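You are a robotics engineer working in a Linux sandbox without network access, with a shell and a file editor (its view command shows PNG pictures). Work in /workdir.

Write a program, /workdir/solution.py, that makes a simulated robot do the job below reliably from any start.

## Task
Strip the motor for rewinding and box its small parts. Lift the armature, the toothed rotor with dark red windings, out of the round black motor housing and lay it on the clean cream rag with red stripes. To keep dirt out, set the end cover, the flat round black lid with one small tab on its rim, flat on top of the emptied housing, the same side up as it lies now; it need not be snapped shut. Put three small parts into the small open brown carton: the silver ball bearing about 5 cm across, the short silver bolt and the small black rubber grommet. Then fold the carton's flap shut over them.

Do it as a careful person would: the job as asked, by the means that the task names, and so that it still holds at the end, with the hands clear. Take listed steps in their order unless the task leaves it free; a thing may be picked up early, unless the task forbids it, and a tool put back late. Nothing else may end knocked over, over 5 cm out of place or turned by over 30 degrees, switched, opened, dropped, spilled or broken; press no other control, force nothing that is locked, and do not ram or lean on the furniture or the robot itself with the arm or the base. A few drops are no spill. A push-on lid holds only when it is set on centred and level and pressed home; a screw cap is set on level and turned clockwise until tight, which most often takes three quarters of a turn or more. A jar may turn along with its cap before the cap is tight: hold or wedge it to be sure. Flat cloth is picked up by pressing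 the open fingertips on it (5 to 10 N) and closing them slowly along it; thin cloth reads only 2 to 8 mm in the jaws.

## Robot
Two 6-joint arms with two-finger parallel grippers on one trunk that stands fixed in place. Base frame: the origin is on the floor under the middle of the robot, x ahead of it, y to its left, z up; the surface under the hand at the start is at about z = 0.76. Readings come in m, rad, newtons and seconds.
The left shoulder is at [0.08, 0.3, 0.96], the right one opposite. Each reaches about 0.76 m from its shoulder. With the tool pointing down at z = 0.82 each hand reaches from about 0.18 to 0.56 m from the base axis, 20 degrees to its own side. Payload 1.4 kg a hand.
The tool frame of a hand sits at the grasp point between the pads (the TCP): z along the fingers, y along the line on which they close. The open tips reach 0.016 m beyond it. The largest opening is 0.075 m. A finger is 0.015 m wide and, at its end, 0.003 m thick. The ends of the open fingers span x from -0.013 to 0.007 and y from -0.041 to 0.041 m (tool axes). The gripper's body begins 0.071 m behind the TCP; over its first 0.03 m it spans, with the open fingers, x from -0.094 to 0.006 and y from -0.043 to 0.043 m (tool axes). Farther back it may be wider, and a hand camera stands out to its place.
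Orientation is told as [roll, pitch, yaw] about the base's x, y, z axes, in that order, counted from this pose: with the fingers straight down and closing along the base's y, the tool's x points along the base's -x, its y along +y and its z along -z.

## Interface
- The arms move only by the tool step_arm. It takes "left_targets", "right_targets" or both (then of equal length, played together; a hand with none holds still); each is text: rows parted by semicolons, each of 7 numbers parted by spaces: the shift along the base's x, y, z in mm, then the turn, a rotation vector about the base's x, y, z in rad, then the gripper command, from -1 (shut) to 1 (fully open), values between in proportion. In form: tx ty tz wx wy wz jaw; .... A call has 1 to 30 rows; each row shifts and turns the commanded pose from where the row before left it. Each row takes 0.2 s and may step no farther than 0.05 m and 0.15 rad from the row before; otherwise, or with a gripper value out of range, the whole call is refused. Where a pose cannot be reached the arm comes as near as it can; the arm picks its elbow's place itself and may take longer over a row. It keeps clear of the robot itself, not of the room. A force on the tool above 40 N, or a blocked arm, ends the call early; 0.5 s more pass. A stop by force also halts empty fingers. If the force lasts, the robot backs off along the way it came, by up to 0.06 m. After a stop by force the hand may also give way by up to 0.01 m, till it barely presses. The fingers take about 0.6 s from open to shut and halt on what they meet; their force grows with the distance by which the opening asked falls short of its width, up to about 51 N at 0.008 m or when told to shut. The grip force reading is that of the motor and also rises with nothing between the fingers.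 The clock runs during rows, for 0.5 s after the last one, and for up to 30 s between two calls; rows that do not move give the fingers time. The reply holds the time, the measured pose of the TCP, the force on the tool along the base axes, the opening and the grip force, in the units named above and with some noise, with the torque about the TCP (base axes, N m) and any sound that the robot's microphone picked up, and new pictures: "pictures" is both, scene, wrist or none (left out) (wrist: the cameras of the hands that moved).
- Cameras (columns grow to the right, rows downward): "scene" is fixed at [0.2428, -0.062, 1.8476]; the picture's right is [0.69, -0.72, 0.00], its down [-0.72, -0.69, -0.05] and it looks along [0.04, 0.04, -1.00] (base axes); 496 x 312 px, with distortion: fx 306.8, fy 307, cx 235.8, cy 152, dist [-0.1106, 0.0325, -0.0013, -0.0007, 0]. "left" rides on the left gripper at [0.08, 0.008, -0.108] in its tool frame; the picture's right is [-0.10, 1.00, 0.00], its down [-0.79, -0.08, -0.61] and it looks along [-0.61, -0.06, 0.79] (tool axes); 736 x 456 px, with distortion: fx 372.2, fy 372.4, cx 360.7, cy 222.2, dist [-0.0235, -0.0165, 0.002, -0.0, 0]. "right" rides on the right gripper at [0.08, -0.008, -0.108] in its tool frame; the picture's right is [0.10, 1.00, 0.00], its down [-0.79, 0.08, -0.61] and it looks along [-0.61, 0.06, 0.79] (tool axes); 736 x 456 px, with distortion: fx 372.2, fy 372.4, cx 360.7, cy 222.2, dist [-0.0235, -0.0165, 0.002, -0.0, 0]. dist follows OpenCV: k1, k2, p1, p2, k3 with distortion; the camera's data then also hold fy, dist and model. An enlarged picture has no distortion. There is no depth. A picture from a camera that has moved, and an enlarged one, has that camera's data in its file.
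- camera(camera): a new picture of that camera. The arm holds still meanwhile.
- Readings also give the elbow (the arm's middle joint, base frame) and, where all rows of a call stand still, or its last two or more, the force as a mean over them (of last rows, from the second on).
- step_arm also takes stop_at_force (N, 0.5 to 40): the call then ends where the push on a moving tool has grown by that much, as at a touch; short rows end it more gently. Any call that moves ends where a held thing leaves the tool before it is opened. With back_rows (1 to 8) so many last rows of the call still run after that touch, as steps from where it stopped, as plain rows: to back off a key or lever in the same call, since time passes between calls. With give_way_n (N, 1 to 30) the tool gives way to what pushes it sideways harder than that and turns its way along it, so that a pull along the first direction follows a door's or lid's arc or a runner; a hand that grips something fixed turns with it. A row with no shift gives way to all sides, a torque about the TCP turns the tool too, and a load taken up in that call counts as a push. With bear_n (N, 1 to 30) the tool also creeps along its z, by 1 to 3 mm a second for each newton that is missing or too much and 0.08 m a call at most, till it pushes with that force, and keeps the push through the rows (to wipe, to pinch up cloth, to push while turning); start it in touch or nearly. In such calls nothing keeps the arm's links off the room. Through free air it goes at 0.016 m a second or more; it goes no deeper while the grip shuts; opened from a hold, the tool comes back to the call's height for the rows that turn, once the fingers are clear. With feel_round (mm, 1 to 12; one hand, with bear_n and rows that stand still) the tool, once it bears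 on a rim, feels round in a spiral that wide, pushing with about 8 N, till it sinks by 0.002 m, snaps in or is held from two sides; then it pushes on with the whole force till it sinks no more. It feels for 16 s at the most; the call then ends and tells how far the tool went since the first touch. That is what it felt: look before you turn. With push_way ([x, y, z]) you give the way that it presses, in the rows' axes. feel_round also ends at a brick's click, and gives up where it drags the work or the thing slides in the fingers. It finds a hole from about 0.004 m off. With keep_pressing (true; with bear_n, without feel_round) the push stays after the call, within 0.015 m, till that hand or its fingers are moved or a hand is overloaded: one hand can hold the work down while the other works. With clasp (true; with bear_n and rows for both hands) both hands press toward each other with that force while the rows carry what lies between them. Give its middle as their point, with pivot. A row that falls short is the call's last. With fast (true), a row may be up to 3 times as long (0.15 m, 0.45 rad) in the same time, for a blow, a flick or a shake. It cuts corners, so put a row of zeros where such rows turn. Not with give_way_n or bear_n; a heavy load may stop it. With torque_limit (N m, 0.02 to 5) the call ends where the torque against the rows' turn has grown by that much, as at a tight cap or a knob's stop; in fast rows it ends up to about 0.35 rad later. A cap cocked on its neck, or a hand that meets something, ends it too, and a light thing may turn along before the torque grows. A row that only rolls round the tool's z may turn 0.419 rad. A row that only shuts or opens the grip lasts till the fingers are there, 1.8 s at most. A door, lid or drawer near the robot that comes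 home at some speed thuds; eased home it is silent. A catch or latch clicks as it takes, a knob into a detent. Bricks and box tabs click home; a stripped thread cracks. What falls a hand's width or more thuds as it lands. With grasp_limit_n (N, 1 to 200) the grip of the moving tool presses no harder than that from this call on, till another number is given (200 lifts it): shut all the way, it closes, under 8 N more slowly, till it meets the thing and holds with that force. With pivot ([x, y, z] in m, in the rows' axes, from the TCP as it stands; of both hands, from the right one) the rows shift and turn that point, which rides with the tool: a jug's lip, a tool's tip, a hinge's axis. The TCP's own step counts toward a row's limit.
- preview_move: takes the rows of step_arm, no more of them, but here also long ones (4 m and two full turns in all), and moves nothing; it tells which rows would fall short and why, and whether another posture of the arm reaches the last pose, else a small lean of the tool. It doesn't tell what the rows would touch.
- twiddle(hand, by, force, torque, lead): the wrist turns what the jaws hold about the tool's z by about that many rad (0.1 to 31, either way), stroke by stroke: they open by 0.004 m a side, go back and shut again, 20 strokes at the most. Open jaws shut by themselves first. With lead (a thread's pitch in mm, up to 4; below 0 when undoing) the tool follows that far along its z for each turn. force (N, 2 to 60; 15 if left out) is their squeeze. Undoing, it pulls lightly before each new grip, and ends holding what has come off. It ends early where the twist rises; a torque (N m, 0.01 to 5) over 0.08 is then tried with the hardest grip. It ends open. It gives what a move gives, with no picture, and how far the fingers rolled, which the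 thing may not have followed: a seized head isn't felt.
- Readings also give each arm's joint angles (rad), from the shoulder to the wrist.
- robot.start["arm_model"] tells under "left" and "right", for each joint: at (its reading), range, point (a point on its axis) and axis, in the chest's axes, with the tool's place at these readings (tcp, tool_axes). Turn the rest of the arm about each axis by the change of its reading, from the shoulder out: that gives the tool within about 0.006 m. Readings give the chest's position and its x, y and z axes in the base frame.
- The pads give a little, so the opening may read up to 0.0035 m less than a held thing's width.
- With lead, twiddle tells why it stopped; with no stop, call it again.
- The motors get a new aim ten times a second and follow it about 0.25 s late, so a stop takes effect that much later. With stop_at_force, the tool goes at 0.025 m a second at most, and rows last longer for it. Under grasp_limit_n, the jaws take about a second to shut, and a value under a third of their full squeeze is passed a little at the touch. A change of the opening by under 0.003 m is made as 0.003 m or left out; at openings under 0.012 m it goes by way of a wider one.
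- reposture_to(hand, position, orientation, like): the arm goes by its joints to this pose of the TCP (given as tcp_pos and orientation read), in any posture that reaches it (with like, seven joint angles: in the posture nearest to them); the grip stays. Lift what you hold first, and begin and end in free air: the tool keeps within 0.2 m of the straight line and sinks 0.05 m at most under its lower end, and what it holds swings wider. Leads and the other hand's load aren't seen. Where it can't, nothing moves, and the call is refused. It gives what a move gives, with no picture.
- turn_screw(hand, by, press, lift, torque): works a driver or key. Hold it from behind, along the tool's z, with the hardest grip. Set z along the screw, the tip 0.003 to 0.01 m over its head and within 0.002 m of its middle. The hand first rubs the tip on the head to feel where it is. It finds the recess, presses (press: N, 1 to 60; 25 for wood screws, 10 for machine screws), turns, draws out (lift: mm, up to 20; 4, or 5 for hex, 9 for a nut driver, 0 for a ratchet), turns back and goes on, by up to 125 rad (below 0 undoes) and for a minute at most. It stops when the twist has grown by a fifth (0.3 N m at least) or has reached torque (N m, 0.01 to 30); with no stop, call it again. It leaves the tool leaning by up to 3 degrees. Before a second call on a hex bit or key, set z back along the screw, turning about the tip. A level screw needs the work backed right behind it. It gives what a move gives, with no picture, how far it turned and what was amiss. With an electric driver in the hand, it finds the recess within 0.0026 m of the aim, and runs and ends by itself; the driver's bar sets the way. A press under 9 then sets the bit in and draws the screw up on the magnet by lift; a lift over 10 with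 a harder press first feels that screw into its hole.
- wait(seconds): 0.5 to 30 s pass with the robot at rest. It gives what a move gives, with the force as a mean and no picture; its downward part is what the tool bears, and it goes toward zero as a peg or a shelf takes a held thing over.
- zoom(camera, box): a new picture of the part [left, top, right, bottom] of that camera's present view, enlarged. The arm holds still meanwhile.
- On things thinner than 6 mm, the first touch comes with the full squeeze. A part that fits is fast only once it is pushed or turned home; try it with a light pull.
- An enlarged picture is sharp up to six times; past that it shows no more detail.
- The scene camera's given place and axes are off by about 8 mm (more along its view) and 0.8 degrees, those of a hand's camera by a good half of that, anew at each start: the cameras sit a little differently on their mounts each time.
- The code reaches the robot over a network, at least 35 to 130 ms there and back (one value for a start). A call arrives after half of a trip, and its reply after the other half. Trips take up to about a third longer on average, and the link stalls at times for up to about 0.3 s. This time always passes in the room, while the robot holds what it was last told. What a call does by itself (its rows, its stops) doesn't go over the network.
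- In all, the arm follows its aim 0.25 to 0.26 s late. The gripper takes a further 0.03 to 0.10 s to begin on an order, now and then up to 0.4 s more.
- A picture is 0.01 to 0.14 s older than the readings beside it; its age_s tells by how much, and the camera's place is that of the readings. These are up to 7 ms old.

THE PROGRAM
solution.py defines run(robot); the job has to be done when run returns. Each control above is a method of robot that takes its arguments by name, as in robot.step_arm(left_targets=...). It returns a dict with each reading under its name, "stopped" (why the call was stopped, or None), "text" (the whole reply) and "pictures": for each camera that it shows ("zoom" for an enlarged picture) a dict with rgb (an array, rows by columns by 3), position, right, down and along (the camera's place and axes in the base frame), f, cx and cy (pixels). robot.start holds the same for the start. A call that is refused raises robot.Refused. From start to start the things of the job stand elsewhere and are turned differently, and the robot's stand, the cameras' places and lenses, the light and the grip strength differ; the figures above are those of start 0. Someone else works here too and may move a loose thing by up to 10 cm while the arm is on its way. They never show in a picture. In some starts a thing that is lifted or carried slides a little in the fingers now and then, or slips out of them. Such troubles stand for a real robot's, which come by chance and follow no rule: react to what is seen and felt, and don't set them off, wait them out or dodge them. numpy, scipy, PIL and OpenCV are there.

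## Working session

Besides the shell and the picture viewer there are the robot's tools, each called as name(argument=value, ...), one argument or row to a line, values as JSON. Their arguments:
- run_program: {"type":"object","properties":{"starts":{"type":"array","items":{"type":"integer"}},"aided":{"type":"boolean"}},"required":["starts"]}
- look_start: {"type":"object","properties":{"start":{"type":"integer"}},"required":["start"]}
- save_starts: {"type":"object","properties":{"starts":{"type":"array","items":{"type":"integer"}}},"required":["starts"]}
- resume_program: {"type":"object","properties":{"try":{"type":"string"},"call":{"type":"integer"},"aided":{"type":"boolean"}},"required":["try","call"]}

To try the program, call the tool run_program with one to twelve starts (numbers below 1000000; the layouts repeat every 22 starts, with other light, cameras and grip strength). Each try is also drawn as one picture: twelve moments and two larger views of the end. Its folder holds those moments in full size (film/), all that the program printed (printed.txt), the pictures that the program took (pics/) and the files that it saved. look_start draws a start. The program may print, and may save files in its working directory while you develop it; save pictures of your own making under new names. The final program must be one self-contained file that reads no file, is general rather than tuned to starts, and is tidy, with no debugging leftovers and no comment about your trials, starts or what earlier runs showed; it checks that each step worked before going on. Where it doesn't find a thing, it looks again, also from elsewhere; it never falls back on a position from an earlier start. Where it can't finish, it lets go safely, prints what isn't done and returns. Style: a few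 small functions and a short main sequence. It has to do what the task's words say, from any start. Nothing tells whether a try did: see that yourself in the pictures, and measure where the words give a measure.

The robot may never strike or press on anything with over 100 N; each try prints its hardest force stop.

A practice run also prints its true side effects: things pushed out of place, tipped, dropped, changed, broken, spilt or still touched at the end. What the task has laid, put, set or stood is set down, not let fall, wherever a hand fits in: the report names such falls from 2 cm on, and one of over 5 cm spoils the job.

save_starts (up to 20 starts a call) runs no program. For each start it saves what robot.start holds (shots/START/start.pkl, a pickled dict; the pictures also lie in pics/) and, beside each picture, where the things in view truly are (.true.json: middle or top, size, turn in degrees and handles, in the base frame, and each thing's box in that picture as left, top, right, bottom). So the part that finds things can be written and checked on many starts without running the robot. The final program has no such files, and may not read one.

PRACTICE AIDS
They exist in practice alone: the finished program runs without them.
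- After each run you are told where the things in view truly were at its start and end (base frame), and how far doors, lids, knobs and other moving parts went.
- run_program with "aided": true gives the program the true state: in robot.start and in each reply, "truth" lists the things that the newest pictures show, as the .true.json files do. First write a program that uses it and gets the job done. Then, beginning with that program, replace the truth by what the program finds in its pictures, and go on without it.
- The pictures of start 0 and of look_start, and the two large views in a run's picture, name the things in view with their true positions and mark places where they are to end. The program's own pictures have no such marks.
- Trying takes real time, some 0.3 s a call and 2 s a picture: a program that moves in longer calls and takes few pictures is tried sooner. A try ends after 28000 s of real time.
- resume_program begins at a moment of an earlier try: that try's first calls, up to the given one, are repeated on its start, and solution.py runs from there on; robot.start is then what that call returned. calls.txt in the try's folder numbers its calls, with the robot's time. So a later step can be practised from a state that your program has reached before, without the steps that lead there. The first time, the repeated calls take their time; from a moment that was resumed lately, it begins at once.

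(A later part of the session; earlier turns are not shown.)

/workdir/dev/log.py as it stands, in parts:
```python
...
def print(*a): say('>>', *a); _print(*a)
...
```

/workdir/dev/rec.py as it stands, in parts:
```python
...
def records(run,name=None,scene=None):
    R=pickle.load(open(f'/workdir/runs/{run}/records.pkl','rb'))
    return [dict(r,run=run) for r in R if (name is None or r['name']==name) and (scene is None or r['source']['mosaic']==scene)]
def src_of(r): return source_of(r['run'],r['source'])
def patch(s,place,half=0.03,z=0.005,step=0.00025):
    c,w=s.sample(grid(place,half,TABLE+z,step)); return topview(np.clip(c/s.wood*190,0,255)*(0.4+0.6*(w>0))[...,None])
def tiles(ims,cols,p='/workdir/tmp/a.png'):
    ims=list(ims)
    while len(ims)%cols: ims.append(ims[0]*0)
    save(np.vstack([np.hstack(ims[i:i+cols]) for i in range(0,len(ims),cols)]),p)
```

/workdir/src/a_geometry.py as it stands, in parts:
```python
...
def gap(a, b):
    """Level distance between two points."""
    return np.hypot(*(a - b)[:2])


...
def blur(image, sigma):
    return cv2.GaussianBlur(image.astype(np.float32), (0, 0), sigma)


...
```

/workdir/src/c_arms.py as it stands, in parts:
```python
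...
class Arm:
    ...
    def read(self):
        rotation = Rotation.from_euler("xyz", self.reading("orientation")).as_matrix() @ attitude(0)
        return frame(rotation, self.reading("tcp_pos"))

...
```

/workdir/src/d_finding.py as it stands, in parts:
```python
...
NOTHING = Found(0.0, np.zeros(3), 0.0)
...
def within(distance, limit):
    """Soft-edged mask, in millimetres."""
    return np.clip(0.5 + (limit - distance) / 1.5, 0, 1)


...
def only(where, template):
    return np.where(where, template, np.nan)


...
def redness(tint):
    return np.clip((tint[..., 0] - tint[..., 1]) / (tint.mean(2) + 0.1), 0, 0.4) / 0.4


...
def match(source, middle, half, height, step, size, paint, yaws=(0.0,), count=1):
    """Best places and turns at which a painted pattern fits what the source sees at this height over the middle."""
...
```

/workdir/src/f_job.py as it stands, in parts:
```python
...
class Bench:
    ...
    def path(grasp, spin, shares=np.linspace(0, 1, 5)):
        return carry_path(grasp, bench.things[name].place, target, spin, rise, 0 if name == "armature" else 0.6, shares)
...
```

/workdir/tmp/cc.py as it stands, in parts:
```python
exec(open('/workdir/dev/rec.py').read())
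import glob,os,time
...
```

```bash
cd /workdir && cat runs/031_start112/log.txt | cut -c1-190 | sed -n '10,85p'; for s in 110 111 113 114 115 116 118 119 120 121; do echo "== $s"; sed -n '/STEP 4/,$p' runs/031_start$s/log.txt | grep -E 'touch|!|fold ' | cut -c1-190; done
```

```text
[ 78  122]    scene cover near ['0.60 (0,0) -93']
[ 78  122] == STEP 1 lay the armature on the rag
[ 79  122] way left cost 0.27 slope 0.00 detail 0.0 joints [-0.11  0.74  1.45  0.95  0.   -1.5 ]
[ 79  122] PICK armature
[ 82  137]    left armature 0.68 [ 2 -2] 0
[ 85  140]    left armature 0.62 [1 0] 0
[ 88  144] jaws 0 -> 0.0274 54.8 miss [-0.2  0.7  0.7] [ 0.1 -0.   0. ]
[ 92  152]    ! STOP stopped in row 9 (left hand): the held thing left the tool; the commanded pose is now the measured one
[ 92  152] >> Setback: the left arm stopped: stopped in row 9 (left hand): the held thing left the tool; the commanded pose is now the measured one.
[ 93  153] jaws 0 -> 0.0 40.1 miss [0. 0. 0.] [0. 0. 0.]
[ 94  155] jaws 0.012 -> 0.0119 0.0 miss [ 0.1 -0.2 -0. ] [ 0.  -0.  -0.1]
[109  161]    scene armature near ['0.18 (-10,-23) 0', '0.13 (-10,18) 0']
[109  161]    scene armature all ['0.68 (450,300) 0', '0.35 (657,-4) 0']
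[109  161]    scene cover near ['0.60 (0,0) -93']
[110  161] way left cost 0.00 slope 0.00 detail 0.0 joints [-0.11  0.63  1.64  0.87  0.    1.29]
[110  161] PICK armature
[113  178]    left armature 0.57 [2 5] 0
[116  181]    left armature 0.53 [1 1] 0
[119  186] jaws 0 -> 0.0 42.4 miss [0.3 6.8 2.6] [ 1.9 -0.2  0.5]
[120  187] jaws 0.05 -> 0.0497 0.1 miss [-0.7  1.5 -2.3] [0.5 0.4 0.3]
[120  187] >> Setback: the fingers missed the armature.
[136  197] way left cost 0.00 slope 0.00 detail 0.0 joints [-0.1   0.65  1.6   0.89  0.    0.95]
[136  197] PICK armature
[139  213]    left armature 0.58 [2 5] 0
[142  216]    left armature 0.54 [1 0] 0
[145  220] jaws 0 -> 0.0 42.4 miss [ 0.4  2.  -1.9] [ 0.6 -0.2  0.1]
[146  222] jaws 0.05 -> 0.0497 0.0 miss [-7.1  2.7 -1. ] [0.8 1.5 0.4]
[146  222] >> Setback: the fingers missed the armature.
[162  231] way left cost 0.00 slope 0.00 detail 0.0 joints [ 0.11  0.64  1.62  0.88  0.   -1.64]
[162  231] PICK armature
[165  245]    left armature 0.65 [ 3 -2] 0
[168  248]    left armature 0.58 [1 1] 0
[171  253] jaws 0 -> 0.027 52.8 miss [ 0.8 -4.6  0.5] [-1.3 -0.3 -0.1]
[176  260] >> Setback: the armature has slipped out.
[177  262] jaws 0 -> 0.0212 53.8 miss [-1.6  0.3 -0.2] [0.2 0.1 0.1]
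[178  263] jaws 0.0332 -> 0.0331 0.1 miss [ 4.  -1.5  4.4] [-1.  -1.2  0.1]
[193  269]    scene armature near ['0.17 (17,11) 0', '0.10 (-24,9) 0']
[193  269]    scene armature all ['0.69 (429,406) 0', '0.36 (657,-4) 0']
[193  269] == STEP 2 set the cover on the housing
[194  269] way left cost 0.28 slope 0.50 detail 0.0 joints [-0.69  1.02  1.11  0.7  -0.4   0.87]
[194  269] PICK cover
[198  288]    left cover 0.72 [2 4] 1
[200  291]    left cover 0.71 [1 1] -1
[205  299] jaws 0 -> 0.0194 54.8 miss [ 0.3 -2.2 -1.2] [-0.2 -0.1  0. ]
[218  315] touch miss [-0.8 -0.7  1.5] [-0.  -0.3 -0.3] steps 2 [-0.  -0.9 -0.5] [-2.9, 1.6, 0.3] [1.4, -1.1, 4.8]
[219  317] jaws 0.036 -> 0.0364 0.0 miss [ 0.3 -0.7 -2.3] [ 0.1  0.2 -0. ]
[236  328] way left cost 0.28 slope 0.50 detail 0.0 joints [-0.27  0.69  1.51  0.82 -0.49  1.32]
[236  328] PICK cover
[240  345]    left cover 0.75 [2 4] 0
[242  349]    left cover 0.70 [0 2] 0
[246  356] jaws 0 -> 0.0194 55.8 miss [0.9 0.4 0.2] [-0.4 -0.1 -0.1]
[256  366] touch miss [0.3 0.5 0.2] [0.2 0.2 0.2] steps 1 [0.4 0.7 0.1] [0.9, 1.0, 1.0] [2.7, 0.4, 4.1]
[257  367] jaws 0.036 -> 0.0364 0.1 miss [-1.1  0.9 -2.9] [ 0.1  0.5 -0.3]
[273  378] == STEP 3 put the bearing, the bolt and the grommet into the carton
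[273  378] way NONE
[274  378] way left cost 0.00 slope 0.00 detail 0.0 joints [ 0.01  0.45  2.15  0.55  0.   -0.33]
[274  378] PICK bearing
[277  392]    left bearing 0.89 [ 0 -1] 0
[280  396]    left bearing 0.90 [ 1 -1] 0
[283  400] jaws 0 -> 0.0176 54.3 miss [-0.8 -2.4  1.5] [-0.5  0.3  0.3]
[291  414] touch miss [ 0.1 -0.2  6.5] [ 0.1 -0.4  0. ] steps 1 [0.3 0.3 6.4] [1.4, -2.2, 2.8] [1.9, -2.3, 5.6]
[292  415] jaws 0.03 -> 0.0299 0.1 miss [0.2 0.5 0. ] [-0.1 -0.  -0.1]
[308  425] way right cost 0.00 slope 0.00 detail None joints [0.7  0.7  1.7  0.74 0.   0.35]
[308  425] PICK bearing
[311  440]    right bearing 0.90 [0 1] 0
[314  444]    right bearing 0.88 [1 1] 0
[320  450] jaws 0.03 -> 0.0306 0.0 miss [ 1.4  1.3 11.2] [ 0.4 -0.4 -0.1]
[320  450] >> Setback: the fingers missed the bearing.
[336  459] way right cost 0.00 slope 0.00 detail None joints [0.74 0.7  1.72 0.72 0.   0.04]
[336  459] PICK bearing
[339  475]    right bearing 0.89 [0 1] 0
[342  478]    right bearing 0.89 [0 1] 0
[345  482] jaws 0 -> 0.0166 54.5 miss [-0.4 -0.8  6.1] [-0.1  0.3 -0.1]
[348  487] way right cost 0.80 slope 0.28 detail None joints [0.16 0.21 1.78 0.92 0.18 0.11]
[350  490]    right carton 0.47 [-2  6] -1
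[350  490]    right carton 0.47 [-2  6] -1
== 110
[260  409] == STEP 4 fold the flap shut
[268  448]    ! heard: thud
[270  450] touch miss [ 1.1 -1.4  5. ] [-0.7 -0.2 -0. ] steps 1 [ 2.7 -4.5  5. ] [-1.7, 3.1, 2.8] [-0.3, 2.4, 3.0]
[284  460] fold 180.0 0.7310332349803917
== 111
[269  420] == STEP 4 fold the flap shut
[278  460]    ! heard: thud
[280  462] touch miss [ 0.8 -1.1  3.1] [-0.5 -0.2  0.1] steps 1 [ 2.3 -4.3  2.7] [-0.3, -0.9, 3.2] [-0.6, -0.4, 2.8]
[294  471] fold 180.0 0.7260684948110202
== 113
[302  452] == STEP 4 fold the flap shut
[311  490]    ! heard: thud
[313  492] touch miss [1.2 0.2 2.5] [ 0.3 -0.1  0.2] steps 1 [3.  1.8 2. ] [-0.9, -0.8, 5.2] [-0.8, -1.0, 5.4]
[329  499] fold 180.0 0.6269806887523776
== 114
[394  587] == STEP 4 fold the flap shut
[402  625]    ! heard: thud
[404  627] touch miss [-1.3  0.3  3.6] [ 0.5  0.7 -0.2] steps 1 [-2.6  1.5  3.3] [-2.3, -1.0, 2.0] [-0.5, -1.4, 4.4]
[420  636] fold 180.0 0.7002850847373224
== 115
[368  446] == STEP 4 fold the flap shut
[378  485]    ! heard: thud
[380  487] touch miss [0.3 1.1 1.3] [ 0.3  0.3 -0.1] steps 1 [-0.1  2.5  1.4] [0.7, -1.0, 4.9] [-2.3, -0.3, 4.5]
[403  495] fold 180.0 0.6618215037169914
== 116
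[409  622] == STEP 4 fold the flap shut
[419  661]    ! heard: thud
[420  662] touch miss [ 0.3 -0.7  3. ] [ 0.  -0.1 -0.2] steps 1 [0.2 0.1 1. ] [0.8, -0.5, 2.0] [-0.6, -1.9, 2.7]
[436  670] fold 180.0 0.6812653423464926
== 118
[369  521] == STEP 4 fold the flap shut
[370  521]    ! right hand would fall short: row 7 (row 7: the arm would meet the robot's body; short by 0.04 m and 0.0 rad; another posture of the arm reaches the la
[371  521]    ! right hand would fall short: row 7 (row 7: the arm would meet the robot's body; short by 0.051 m and 0.0 rad; another posture of the arm reaches the l
[379  560]    ! heard: thud
[381  562] touch miss [ 0.9 -0.7  3.7] [-0.5 -0.4 -0.2] steps 1 [ 1.5 -1.8  4. ] [-1.2, -0.1, 3.2] [-1.8, 0.7, 5.4]
[397  572] fold 180.0 0.6865888945224571
== 119
[275  433] == STEP 4 fold the flap shut
[285  475]    ! heard: thud
[286  476] touch miss [ 1.6 -0.5  2.7] [-0.1 -0.5  0.4] steps 1 [ 0.2 -0.8  1.1] [0.8, -0.4, 2.0] [-0.7, 2.0, 1.8]
[300  486] fold 180.0 0.6889908448481165
== 120
[435  555] == STEP 4 fold the flap shut
[443  592]    ! heard: thud
[445  593] touch miss [0.8 0.2 1.8] [ 0.1  0.2 -0.2] steps 1 [-0.5  0.4  1.8] [-1.5, -0.5, 2.1] [0.8, -0.9, 4.6]
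[464  602] fold 180.0 0.7154790663281988
== 121
[468  641] == STEP 4 fold the flap shut
[477  680]    ! heard: thud
[479  682] touch miss [-0.6 -0.2  1.1] [ 0.1  0.1 -0. ] steps 2 [-0.1  1.2 -0.7] [-3.3, -0.1, 0.7] [-0.2, -1.2, 3.5]
[498  690] fold 180.0 0.6866764755012831
```

```bash
cd /workdir && for s in 118 120 121 116; do echo "== $s"; sed -n '/STEP 1/,/STEP 4/p' runs/031_start$s/log.txt | grep -E 'PICK|jaws 0 |>>|STOP|boxed\? bolt|boxed\? gro|way' | cut -c1-150; done; head -9 -q runs/031_start*/log.txt | grep -E "bolt all|grommet all"
```

```text
== 118
[ 78  119] way left cost 0.16 slope 0.00 detail 0.0 joints [-0.3   0.66  1.58  0.9   0.    0.75]
[ 78  119] PICK armature
[ 87  142] jaws 0 -> 0.0277 55.3 miss [ 0.6  0.2 -0.4] [ 0.1 -0.1  0. ]
[117  170] way left cost 0.39 slope 0.35 detail 0.0 joints [-0.54  1.05  1.04  0.75  0.17 -0.49]
[117  170] PICK cover
[126  194] jaws 0 -> 0.0196 54.5 miss [ 1.8 -1.3 -0.4] [-0.3 -0.2 -0.2]
[127  197]    ! STOP stopped in row 6 (left hand): the held thing left the tool; the commanded pose is now the measured one
[127  197] >> Setback: the left arm stopped: stopped in row 6 (left hand): the held thing left the tool; the commanded pose is now the measured one.
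[128  198] jaws 0 -> 0.0 42.8 miss [ 0.  -0.   0.1] [-0. -0. -0.]
[145  208] way left cost 0.45 slope 0.60 detail 0.0 joints [-0.58  0.85  1.49  0.27  0.29 -0.45]
[145  208] PICK cover
[154  234] jaws 0 -> 0.0196 54.6 miss [ 1.9 -0.5  0.6] [-0.2 -0.3 -0. ]
[181  257] way right cost 0.32 slope 0.40 detail None joints [ 1.14  1.07  1.01  0.67  0.1  -0.24]
[181  257] PICK bearing
[190  280] jaws 0 -> 0.0169 55.2 miss [-1.2  3.3 -0.4] [ 0.2 -0.5  0.3]
[191  282]    ! STOP stopped in row 6 (right hand): the held thing left the tool; the commanded pose is now the measured one
[191  282] >> Setback: the right arm stopped: stopped in row 6 (right hand): the held thing left the tool; the commanded pose is now the measured one.
[192  284] jaws 0 -> 0.0 41.0 miss [-0.1  0.   0.1] [ 0.1 -0.   0.1]
[209  294] way right cost 0.29 slope 0.40 detail None joints [ 1.13  1.05  1.03  0.73  0.23 -0.58]
[209  294] PICK bearing
[216  315] >> Setback: the bearing is not where it was.
[233  327] way right cost 0.00 slope 0.00 detail None joints [1.03 0.99 1.17 0.99 0.   1.38]
[233  327] PICK bearing
[246  354] jaws 0 -> 0.0169 55.0 miss [0.7 4.  5.7] [ 1.  -0.1  0.3]
[249  358] way right cost 0.90 slope 0.28 detail None joints [ 0.46 -0.08  2.1   0.84 -0.03 -0.65]
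[281  390] way right cost 0.04 slope 0.20 detail None joints [ 1.01  0.9   1.32  0.85  0.19 -1.21]
[281  390] PICK bolt
[292  418] jaws 0 -> 0.0091 55.0 miss [ 0.  -1.   1.5] [-0.2  0.3 -0.1]
[295  422] way right cost 0.85 slope 0.22 detail None joints [ 0.37  0.07  1.98  1.02  0.21 -0.76]
[326  454]    boxed? bolt Found(score=np.float32(0.4559467), place=array([ 0.2 , -0.32,  0.76]), yaw=np.float64(-2.4870941840919194))
[327  454] way right cost 0.02 slope 0.00 detail None joints [0.82 1.09 0.95 1.11 0.   1.51]
[327  454] PICK grommet
[337  485] jaws 0 -> 0.0228 16.5 miss [-2.1 -0.4 -3.2] [-0.3  0.3  0.1]
[340  490] way right cost 1.18 slope 0.40 detail None joints [ 0.33 -0.16  2.19  0.8   0.24 -0.62]
[369  521]    boxed? bolt Found(score=np.float32(0.45289296), place=array([ 0.2 , -0.32,  0.76]), yaw=np.float64(-2.356194490192345))
== 120
[ 80   88] way left cost 0.20 slope 0.00 detail 0.0 joints [-0.07  0.71  1.5   0.93  0.   -1.46]
[ 80   88] PICK armature
[ 89  139] jaws 0 -> 0.0273 59.8 miss [-0.4  0.1 -1. ] [-0.1  0.2  0.1]
[120  163] way left cost 0.34 slope 0.50 detail 0.0 joints [-0.5   1.08  1.01  0.61  0.23 -0.45]
[120  163] PICK cover
[129  189] jaws 0 -> 0.0197 60.0 miss [ 3.3 -0.4  0.1] [-0.  -0.3  0.1]
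[157  210] way right cost 0.02 slope 0.00 detail None joints [1.   1.09 0.97 1.08 0.   1.7 ]
[157  210] PICK bearing
[163  229] >> Setback: the bearing is not where it was.
[181  239] way NONE
[182  239] way left cost 0.00 slope 0.00 detail 0.0 joints [-0.04  0.44  2.16  0.55  0.   -0.74]
[182  239] PICK bearing
[191  262] jaws 0 -> 0.0174 60.1 miss [-0.3 -1.2  5.1] [-0.8  0.  -0.1]
[218  282] way right cost 0.00 slope 0.00 detail None joints [0.83 0.96 1.22 0.96 0.   1.18]
[218  282] PICK bearing
[227  306] jaws 0 -> 0.0174 60.5 miss [-1.6 -1.3  3.8] [-0.   0.3  0.1]
[228  307]    ! STOP stopped in row 5 (right hand): the held thing left the tool; the commanded pose is now the measured one
[228  307] >> Setback: the right arm stopped: stopped in row 5 (right hand): the held thing left the tool; the commanded pose is now the measured one.
[229  308] jaws 0 -> 0.0 43.5 miss [-0.4 -0.  -0.6] [-0. -0.  0.]
[249  319] way right cost 0.00 slope 0.00 detail None joints [0.86 0.98 1.18 0.98 0.   0.86]
[249  319] PICK bearing
[258  342] jaws 0 -> 0.0165 60.1 miss [-1.1 -0.6  4.9] [ 0.1  0.  -0.2]
[261  347] way right cost 0.80 slope 0.28 detail None joints [ 0.59  0.2   1.8   0.95 -0.2   1.57]
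[296  378] way NONE
[297  378] way left cost 0.02 slope 0.00 detail 0.0 joints [ 0.    0.27  2.44  0.43  0.   -0.78]
[297  378] PICK bolt
[310  403] jaws 0 -> 0.009 60.3 miss [ 0.1 -0.  -0.8] [ 0.1  0.3 -0.1]
[340  428] way right cost 0.01 slope 0.00 detail None joints [0.89 0.98 1.2  0.97 0.   0.11]
[340  428] PICK bolt
[349  452] jaws 0 -> 0.0043 60.5 miss [ 1.5  0.1 -0.2] [ 0.3  0.1 -0.1]
[352  456] way right cost 0.80 slope 0.20 detail None joints [ 0.62  0.32  1.68  1.13  0.2  -1.5 ]
[388  490] way right cost 0.16 slope 0.40 detail None joints [ 0.98  0.98  1.14  0.68 -0.23  0.6 ]
[388  490] PICK grommet
[398  520] jaws 0 -> 0.0217 16.4 miss [1.6 2.2 1.9] [ 0.6 -0.2  0.3]
[401  524] way right cost 0.92 slope 0.00 detail None joints [0.47 0.32 1.65 1.18 0.   1.48]
== 121
[ 76  123] way left cost 0.13 slope 0.00 detail 0.0 joints [-0.08  0.57  1.75  0.83  0.   -1.13]
[ 76  123] PICK armature
[ 85  146] jaws 0 -> 0.0276 56.0 miss [ 0.2  0.1 -0.9] [-0.   0.   0.1]
[116  171] way left cost 0.10 slope 0.30 detail 0.0 joints [-0.5   0.58  1.88  0.54 -0.27  1.11]
[116  171] PICK cover
[127  202] jaws 0 -> 0.0198 55.9 miss [-0.7  1.4 -3. ] [ 0.2 -0.1  0.1]
[157  229] way NONE
[158  229] way left cost 0.00 slope 0.00 detail 0.0 joints [ 0.14  0.34  2.32  0.49  0.   -0.55]
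[158  229] PICK bearing
[167  253] jaws 0 -> 0.017 56.5 miss [ 0.1 -1.2  2.8] [-0.5  0.3  0.2]
[194  276] way right cost 0.00 slope 0.00 detail None joints [0.91 0.78 1.55 0.81 0.   0.91]
[194  276] PICK bearing
[203  300] jaws 0 -> 0.0158 55.7 miss [-1.1 -0.3  5.6] [-0.1  0.  -0.2]
[206  305] way right cost 0.80 slope 0.28 detail None joints [ 0.54  0.26  1.72  0.95 -0.19  1.5 ]
[242  338] way right cost 0.66 slope 0.40 detail None joints [ 1.13  1.08  0.99  0.67 -0.08  0.68]
[242  338] PICK bolt
[255  369] jaws 0 -> 0.0 39.4 miss [-0.7 -1.3  2.9] [-0.1  0.3 -0.1]
[256  370] >> Setback: the fingers missed the bolt.
[275  382] way NONE
[278  382] way left cost 0.26 slope 0.35 detail -1.047 joints [-0.36  0.13  2.61  0.12  0.2  -0.59]
[278  382] PICK bolt
[290  410] >> Setback: the left arm stopped: out of reach.
[308  417] way NONE
[310  417] way left cost 0.48 slope 0.28 detail 0.0 joints [-0.17  0.16  2.57  0.15 -0.1  -0.42]
[310  417] PICK bolt
[320  443] jaws 0 -> 0.0081 56.2 miss [-0.6 -0.9 -0.3] [-0.1  0.3  0.2]
[349  467] way right cost 0.04 slope 0.20 detail None joints [ 0.95  0.62  1.84  0.55 -0.15  0.81]
[349  467] PICK bolt
[355  489] >> Setback: the bolt is not where it was.
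[374  498] way right cost 0.00 slope 0.00 detail None joints [1.01 0.74 1.64 0.76 0.   1.01]
[374  498] PICK bolt
[385  531] jaws 0 -> 0.0093 56.0 miss [-1.9 -1.9 -1.2] [-0.3  0.1  0.2]
[388  536] way right cost 0.81 slope 0.20 detail None joints [ 0.55  0.39  1.58  1.17 -0.2   1.54]
[424  569] way right cost 0.00 slope 0.00 detail None joints [0.97 0.94 1.24 0.96 0.   1.67]
[424  569] PICK grommet
[433  600] jaws 0 -> 0.022 15.9 miss [-0.1 -1.  -2.9] [-0.2  0.2  0. ]
[436  604] way right cost 1.03 slope 0.00 detail None joints [ 0.68  0.39  1.57  1.18  0.   -1.47]
== 116
[ 73  124] way left cost 0.16 slope 0.00 detail 0.0 joints [-0.09  0.68  1.55  0.91  0.   -1.48]
[ 73  124] PICK armature
[ 85  149] jaws 0 -> 0.0274 56.8 miss [0.6 0.7 2.1] [-0.2  0.1  0.2]
[112  173] way left cost 0.41 slope 0.60 detail 0.0 joints [-0.6   0.75  1.66  0.3  -0.43  0.74]
[112  173] PICK cover
[122  202] jaws 0 -> 0.0196 57.2 miss [ 0.4 -0.4 -0.5] [-0.1  0.2 -0.1]
[148  228] way right cost 0.30 slope 0.55 detail None joints [ 1.03  1.05  1.09  0.48  0.19 -0.32]
[148  228] PICK bearing
[154  249] >> Setback: the bearing is not where it was.
[169  260] way NONE
[170  260] way left cost 0.00 slope 0.00 detail 0.0 joints [-0.2   0.39  2.24  0.51  0.    1.54]
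[170  260] PICK bearing
[180  287] jaws 0 -> 0.0174 57.0 miss [2.1 1.8 5.1] [ 0.7 -0.3  0.1]
[207  315] way right cost 0.00 slope 0.00 detail None joints [0.8  0.81 1.5  0.83 0.   0.8 ]
[207  315] PICK bearing
[217  340] jaws 0 -> 0.0171 57.5 miss [-1.  -0.6  4. ] [-0.3 -0.3 -0.1]
[220  344] way right cost 1.16 slope 0.41 detail None joints [ 0.4   0.41  1.52  1.18  0.41 -1.25]
[251  378] way right cost 0.68 slope 0.54 detail None joints [ 0.88  1.01  1.18  0.48 -0.24  0.77]
[251  378] PICK bolt
[262  407] jaws 0 -> 0.0 43.6 miss [0.1 0.9 1.5] [ 0.  -0.1 -0.2]
[263  409] >> Setback: the fingers missed the bolt.
[278  419] way NONE
[279  419] way right cost 1.60 slope 0.28 detail -0.524 joints [ 0.97  1.18  0.85  0.87 -0.15 -1.81]
[279  419] PICK bolt
[293  461] jaws 0 -> 0.0081 57.0 miss [-1.3  0.3 -0.8] [-0.   0.   0.1]
[319  486] way right cost 0.21 slope 0.20 detail None joints [ 1.01  0.78  1.62  0.81 -0.19 -1.21]
[319  486] PICK bolt
[330  515] jaws 0 -> 0.0092 57.4 miss [-1.8 -0.5  0.6] [-0.4  0.  -0.1]
[333  519] way right cost 0.70 slope 0.20 detail None joints [ 0.47  0.42  1.52  1.09  0.17 -1.  ]
[366  553] way right cost 0.00 slope 0.00 detail None joints [0.91 0.86 1.4  0.89 0.   1.61]
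[366  553] PICK grommet
[376  584] jaws 0 -> 0.0227 15.8 miss [-1.3 -2.1 -2.9] [-0.4  0.3  0.1]
[379  588] way right cost 1.18 slope 0.40 detail None joints [ 0.39  0.3   1.68  0.92  0.32 -0.9 ]
[ 54   91]    scene grommet all ['0.72 (226,109) 0', '0.50 (556,68) 0']
[ 54   91]    scene bolt all ['0.76 (313,159) -82', '0.36 (663,76) 157']
[ 59   91]    scene grommet all ['0.74 (385,7) 0', '0.53 (558,0) 0']
[ 59   91]    scene bolt all ['0.77 (385,69) 157', '0.49 (689,76) -157']
[ 64   90]    scene grommet all ['0.76 (371,-3) 0', '0.58 (610,55) 0']
[ 64   90]    scene bolt all ['0.77 (306,108) 135', '0.43 (691,102) -165']
[ 60   93]    scene grommet all ['0.69 (266,-76) 0', '0.57 (556,27) 0']
[ 60   93]    scene bolt all ['0.75 (236,67) 97', '0.49 (636,78) -157']
[ 64   92]    scene grommet all ['0.72 (517,128) 0', '0.50 (664,74) 0']
[ 64   92]    scene bolt all ['0.78 (377,194) -29', '0.44 (622,331) 37']
[ 62   87]    scene grommet all ['0.64 (287,47) 0', '0.55 (622,89) 0']
[ 62   87]    scene bolt all ['0.76 (385,269) 59', '0.43 (676,124) -14']
[ 58   92]    scene grommet all ['0.87 (300,81) 0', '0.45 (680,158) 0']
[ 58   92]    scene bolt all ['0.65 (433,130) 0', '0.52 (682,115) 14']
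[ 66   88]    scene grommet all ['0.81 (281,104) 0', '0.51 (560,65) 0']
[ 66   88]    scene bolt all ['0.71 (235,128) -90', '0.65 (527,-279) 14']
[ 63   87]    scene grommet all ['0.84 (368,92) 0', '0.44 (566,63) 0']
[ 63   87]    scene bolt all ['0.69 (311,85) -52', '0.46 (204,-318) -142']
[ 59   93]    scene grommet all ['0.88 (293,18) 0', '0.50 (603,89) 0']
[ 59   93]    scene bolt all ['0.81 (353,178) -112', '0.36 (593,242) -165']
[ 64   88]    scene grommet all ['0.80 (365,129) 0', '0.56 (611,76) 0']
[ 64   88]    scene bolt all ['0.53 (278,271) 45', '0.47 (691,126) -157']
[ 59   92]    scene grommet all ['0.77 (289,115) 0', '0.51 (507,5) 0']
[ 59   92]    scene bolt all ['0.79 (290,214) 22', '0.38 (661,94) 157']
```

```bash
cd /workdir && cat > tmp/v.py <<'E'
exec(open('/workdir/dev/rec.py').read())
run='031_start117'
R=records(run,'bolt')
s=src_of(R[0]); ims=[patch(s,np.array(p),0.04) for p in ([.235,.128,.76],[.526,-.279,.76])]
T=records(run,'t_bolt')
for r in T[2:5]: ims.append(patch(src_of(r),r['middle'],0.04))
for r in R:
    if r['n']==506 and not r['source']['mosaic']:
        for f in r['found']:
            if f[0]>0.5: print(f); ims.append(patch(src_of(r),f[1],0.04)); print(src_of(r).file)
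run='031_start112'
for r in records(run,'t_armature')[2:]: ims.append(patch(src_of(r),r['middle'],0.08,0.037,0.0005))
tiles(ims,5)
E
python3 tmp/v.py
```

```text
(0.6892227770934631, array([0.21, 0.12, 0.76]), np.float64(-1.3089969389957472))
/workdir/runs/031_start117/pics/534_left.png
(0.6355179692849201, array([0.21, 0.12, 0.76]), np.float64(-1.5707963267948966))
/workdir/runs/031_start117/pics/536_left.png
```

View /workdir/tmp/a.png

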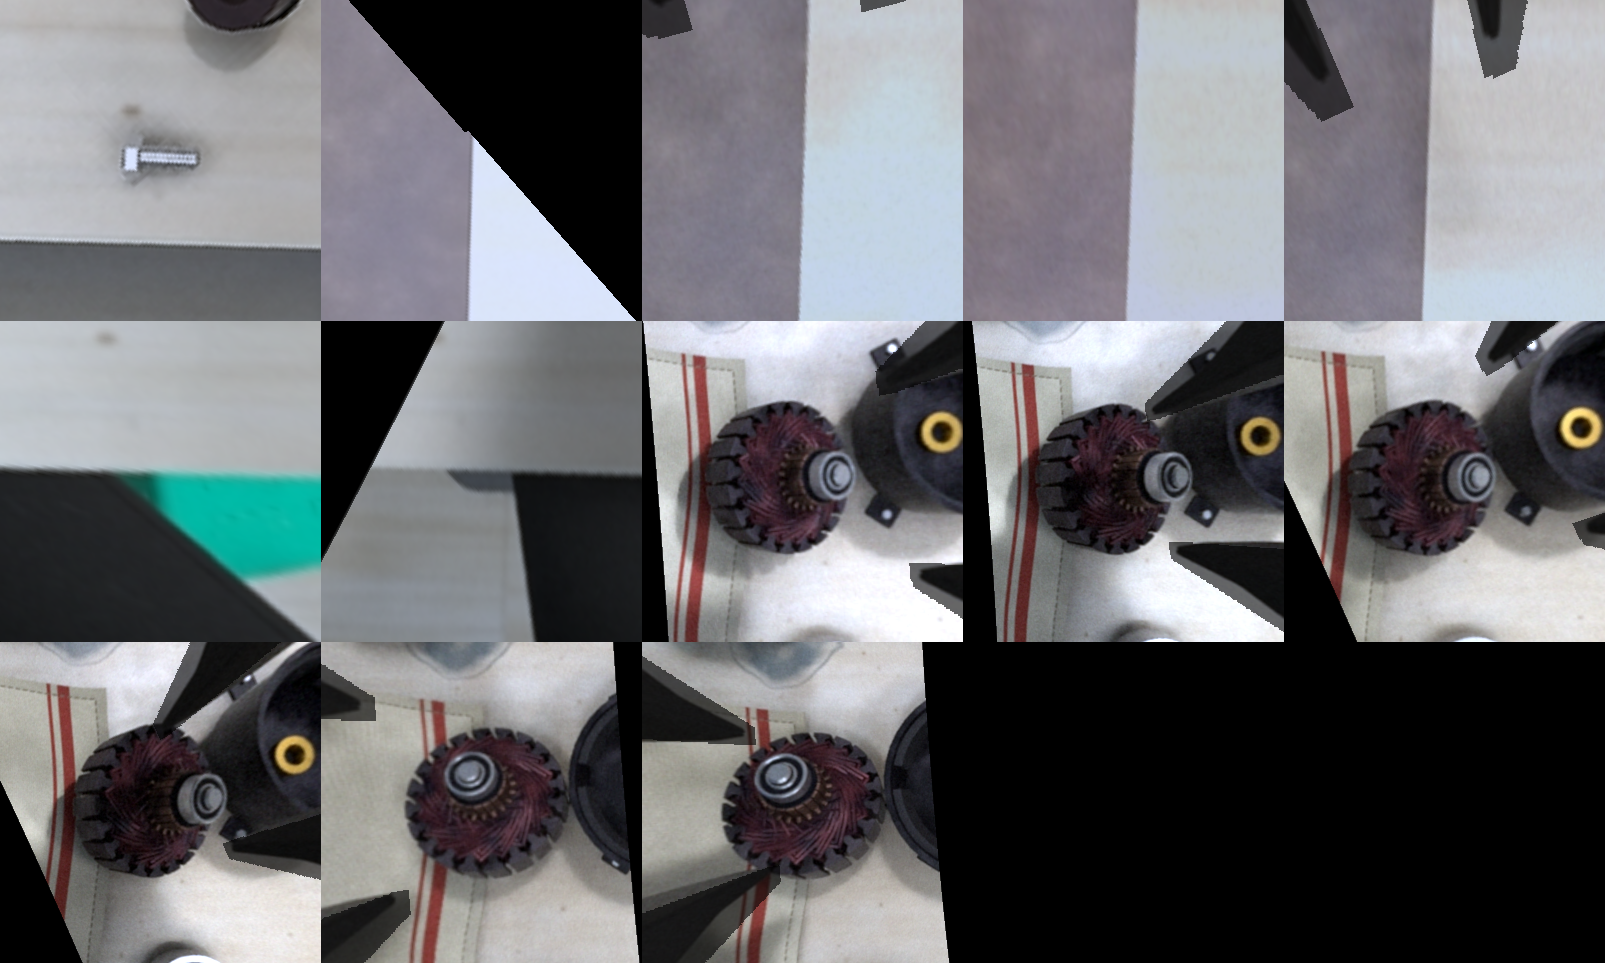

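View /workdir/runs/031_start117/pics/534_left.png

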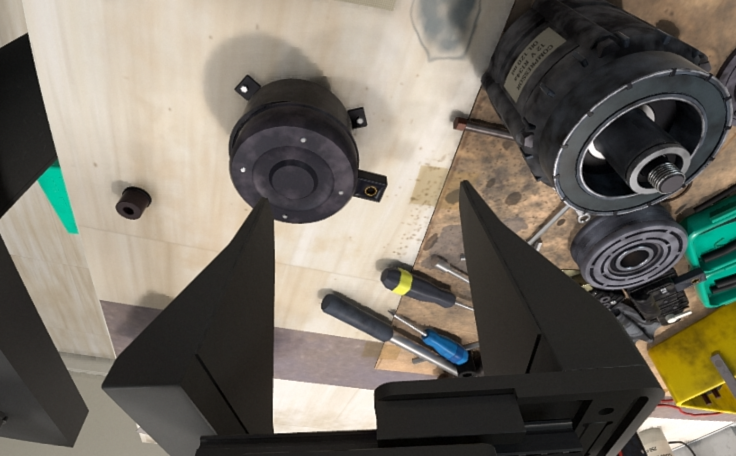

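```bash
cd /workdir && cat > tmp/v.py <<'E'
exec(open('/workdir/dev/rec.py').read())
import glob,os
ims=[]
for run in ['031_start110','031_start114','031_start119']:
    R=records(run,'armature',True)[:1]+records(run,'t_armature')[:2]
    for r in R:
        s=src_of(r); p=r['found'][0][1]
        for z in (0.060,0.066):
            im=patch(s,p,0.025,z,0.0002).copy(); im[125,:]=(255,0,0); im[:,125]=(255,0,0); ims.append(im)
tiles(ims,6)
E
python3 tmp/v.py
```

```text
(no output)
```

View /workdir/tmp/a.png

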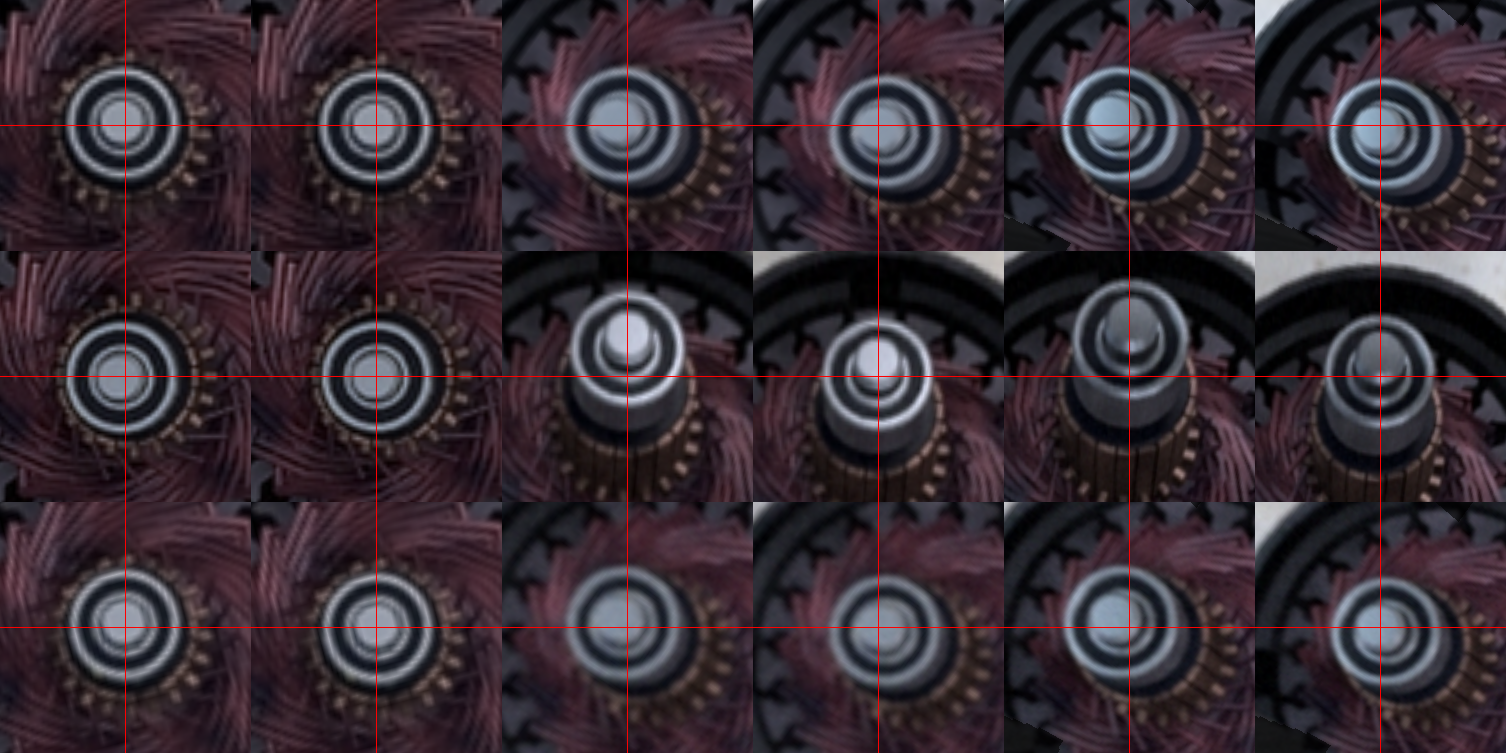

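```bash
cd /workdir && cat > tmp/v.py <<'E'
exec(open('/workdir/dev/rec.py').read())
import glob,os
def lightness(tint): return np.log(tint.mean(2)+0.1)
def ring(u,v,_):
    r=np.hypot(u,v)
    return [(lightness, only(r<12, within(abs(r-10.2),1.1)+within(r,5.5)))]
for run in sorted(glob.glob('runs/03[01]_*')):
    run=os.path.basename(run); out=[]
    R=records(run,'armature',True)[:3]+records(run,'t_armature')
    for r in sorted(R,key=lambda r:r['n']):
        s=src_of(r); p=r['found'][0][1]
        F=match(s,p,0.022,0.064,0.0007,0.013,ring,count=2)
        out.append(('S' if r['source']['mosaic'] else 'W')+'%.2f/%.2f(%d,%d)'%(F[0].score,F[1].score if len(F)>1 else 0,*((F[0].place-p)[:2]*1000).round()))
    print(run[4:],*out,flush=True)
E
python3 tmp/v.py
```

```text
start12 S0.71/0.24(-1,0) S0.71/0.00(-1,0) W0.74/0.00(-1,0) W0.61/0.22(-1,0) S0.67/0.22(0,0)
start17 S0.72/0.27(0,-1) S0.73/0.28(0,-1) W0.77/0.00(0,-1) W0.74/0.22(0,-1) S0.69/0.18(-1,-2)
start18 S0.77/0.00(0,0) S0.77/0.00(0,0) W0.73/0.26(0,-1) W0.70/0.23(0,0) S0.77/0.22(0,1)
start19 S0.72/0.27(0,0) S0.73/0.27(0,0) W0.73/0.00(0,-1) W0.71/0.00(-1,0) S0.25/0.25(10,-8) W0.26/0.19(2,-5) W0.25/0.22(-4,-1) W0.25/0.24(-15,15)
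start2 S0.70/0.24(0,0) S0.71/0.24(0,0) W0.74/0.00(-1,0) W0.67/0.20(1,0) S0.70/0.19(0,0)
start20 S0.73/0.23(0,0) S0.74/0.23(0,0) W0.73/0.00(-1,-1) W0.67/0.24(-1,0) S0.71/0.19(-1,-1)
start21 S0.72/0.00(-1,0) S0.73/0.00(-1,0) W0.72/0.28(-1,0) W0.56/0.23(-2,0) S0.73/0.20(-1,-1)
start9 S0.70/0.00(0,-1) S0.70/0.00(0,-1) W0.77/0.00(0,-1) W0.73/0.00(0,-1) S0.49/0.18(-8,-7)
start110 S0.75/0.18(0,0) S0.76/0.18(0,0) W0.72/0.26(-1,-1) W0.67/0.00(-1,0) S0.76/0.18(0,0)
start111 S0.74/0.19(0,0) S0.74/0.19(0,0) W0.71/0.00(0,-1) W0.69/0.20(-1,-1) S0.74/0.17(0,0)
start112 S0.71/0.22(0,0) S0.72/0.00(0,0) W0.74/0.27(0,-1) W0.74/0.19(0,-1) S0.18/0.16(-18,18) W0.31/0.00(0,-10) W0.29/0.00(0,-11) W0.40/0.20(-5,-9) W0.32/0.00(-5,-10) W0.60/0.23(11,-4) W0.44/0.23(11,-5)
start113 S0.75/0.25(0,0) S0.75/0.26(0,0) W0.69/0.29(0,1) W0.60/0.24(-1,1) S0.74/0.22(0,0)
start114 S0.74/0.00(0,0) S0.75/0.00(0,0) W0.65/0.00(2,0) W0.48/0.00(3,0) S0.74/0.22(0,0)
start115 S0.72/0.00(-1,-1) S0.71/0.00(0,-1) W0.70/0.27(0,-1) W0.66/0.21(0,-1) S0.70/0.18(-1,-1)
start116 S0.76/0.18(0,0) S0.75/0.18(0,0) W0.70/0.25(0,-1) W0.70/0.21(0,-1) S0.78/0.22(0,0)
start117 S0.72/0.26(0,-1) S0.72/0.26(0,0) W0.74/0.25(0,-1) W0.69/0.19(0,-1) S0.69/0.18(0,0)
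start118 S0.71/0.00(0,0) S0.70/0.00(0,0) W0.71/0.30(0,1) W0.61/0.24(0,1) S0.74/0.21(0,0)
start119 S0.77/0.00(0,0) S0.78/0.00(0,0) W0.75/0.00(0,-1) W0.76/0.00(0,0) S0.76/0.21(0,0)
start120 S0.74/0.22(0,-1) S0.74/0.22(0,-1) W0.71/0.26(-1,-1) W0.69/0.22(-1,-1) S0.69/0.20(-1,-2)
start121 S0.76/0.00(0,0) S0.76/0.00(0,0) W0.75/0.00(0,-1) W0.71/0.20(0,-1) S0.77/0.22(-1,0)
```

```bash
cd /workdir && cat > tmp/v.py <<'E'
exec(open('/workdir/dev/rec.py').read())
import glob,os
def greyness(tint): return blur(np.clip(tint[...,1:].mean(2)/0.4,0,1)*(1-redness(tint)),1.5)
def disc(u,v,_):
    r=np.hypot(u,v)
    return [(greyness, only(r<16, within(r,10.5)))]
ims=[]
for run in ['030_start9','030_start19','031_start112','031_start114','030_start21','031_start119']:
    out=[]
    R=records(run,'armature',True)+records(run,'t_armature')
    R=sorted(R,key=lambda r:r['n']); last=None
    for r in R:
        if not r['found'] or r['found'][0][0]<0.3: continue
        s=src_of(r); p=r['found'][0][1]
        if r['source']['mosaic'] and last is not None and gap(p,last)<0.002: continue
        if r['source']['mosaic']: last=p
        F=match(s,p,0.02,0.064,0.001,0.017,disc,count=2) or [NOTHING]
        out.append(('S' if r['source']['mosaic'] else 'W')+'%.2f/%.2f(%d,%d)'%(F[0].score,F[1].score if len(F)>1 else 0,*((F[0].place-p)[:2]*1000).round()))
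        if np.hypot(*(F[0].place-p)[:2])>0.004:
            im=patch(s,p,0.04,0.064,0.0004).copy().astype(np.uint8); d=(F[0].place-p)/0.0004
            cv2.circle(im,(int(100-d[1]),int(100-d[0])),27,(0,255,0),1); ims.append(im)
    print(run[4:],*out,flush=True)
tiles(ims,7)
E
python3 tmp/v.py
```

```text
start9 S0.69/0.00(-1,-1) W0.74/0.07(-1,-2) W0.71/0.09(-1,-2) S0.63/0.00(-10,-11)
start19 S0.71/0.00(-1,-1) W0.72/0.00(-1,-2) W0.69/0.00(-2,-2) S0.77/0.00(10,-8) W0.65/0.00(5,-2) W0.49/0.12(13,-6) W0.48/0.09(14,-7) S0.60/0.00(7,-5)
start112 S0.72/0.00(-1,-1) W0.75/0.00(0,-2) W0.74/0.00(0,-3) S0.76/0.00(0,-9) W0.59/0.00(0,-8) W0.65/0.00(0,-6) S0.67/0.00(-3,-8) W0.62/0.00(-4,-7) W0.67/0.00(-5,-6) S0.62/0.00(7,-3) W0.80/0.00(10,-5) W0.77/0.00(10,-6) S0.73/0.00(2,-11)
start114 S0.70/-0.01(0,0) W0.67/0.02(2,0) W0.58/0.00(2,0) S0.70/0.00(1,-1)
start21 S0.73/0.00(-2,-1) W0.73/-0.01(-2,-1) W0.57/0.00(-2,1) S0.71/0.00(-1,-2)
start119 S0.73/-0.03(0,0) W0.75/0.00(-1,-1) W0.72/0.00(-1,-1) S0.71/0.03(0,0)
```

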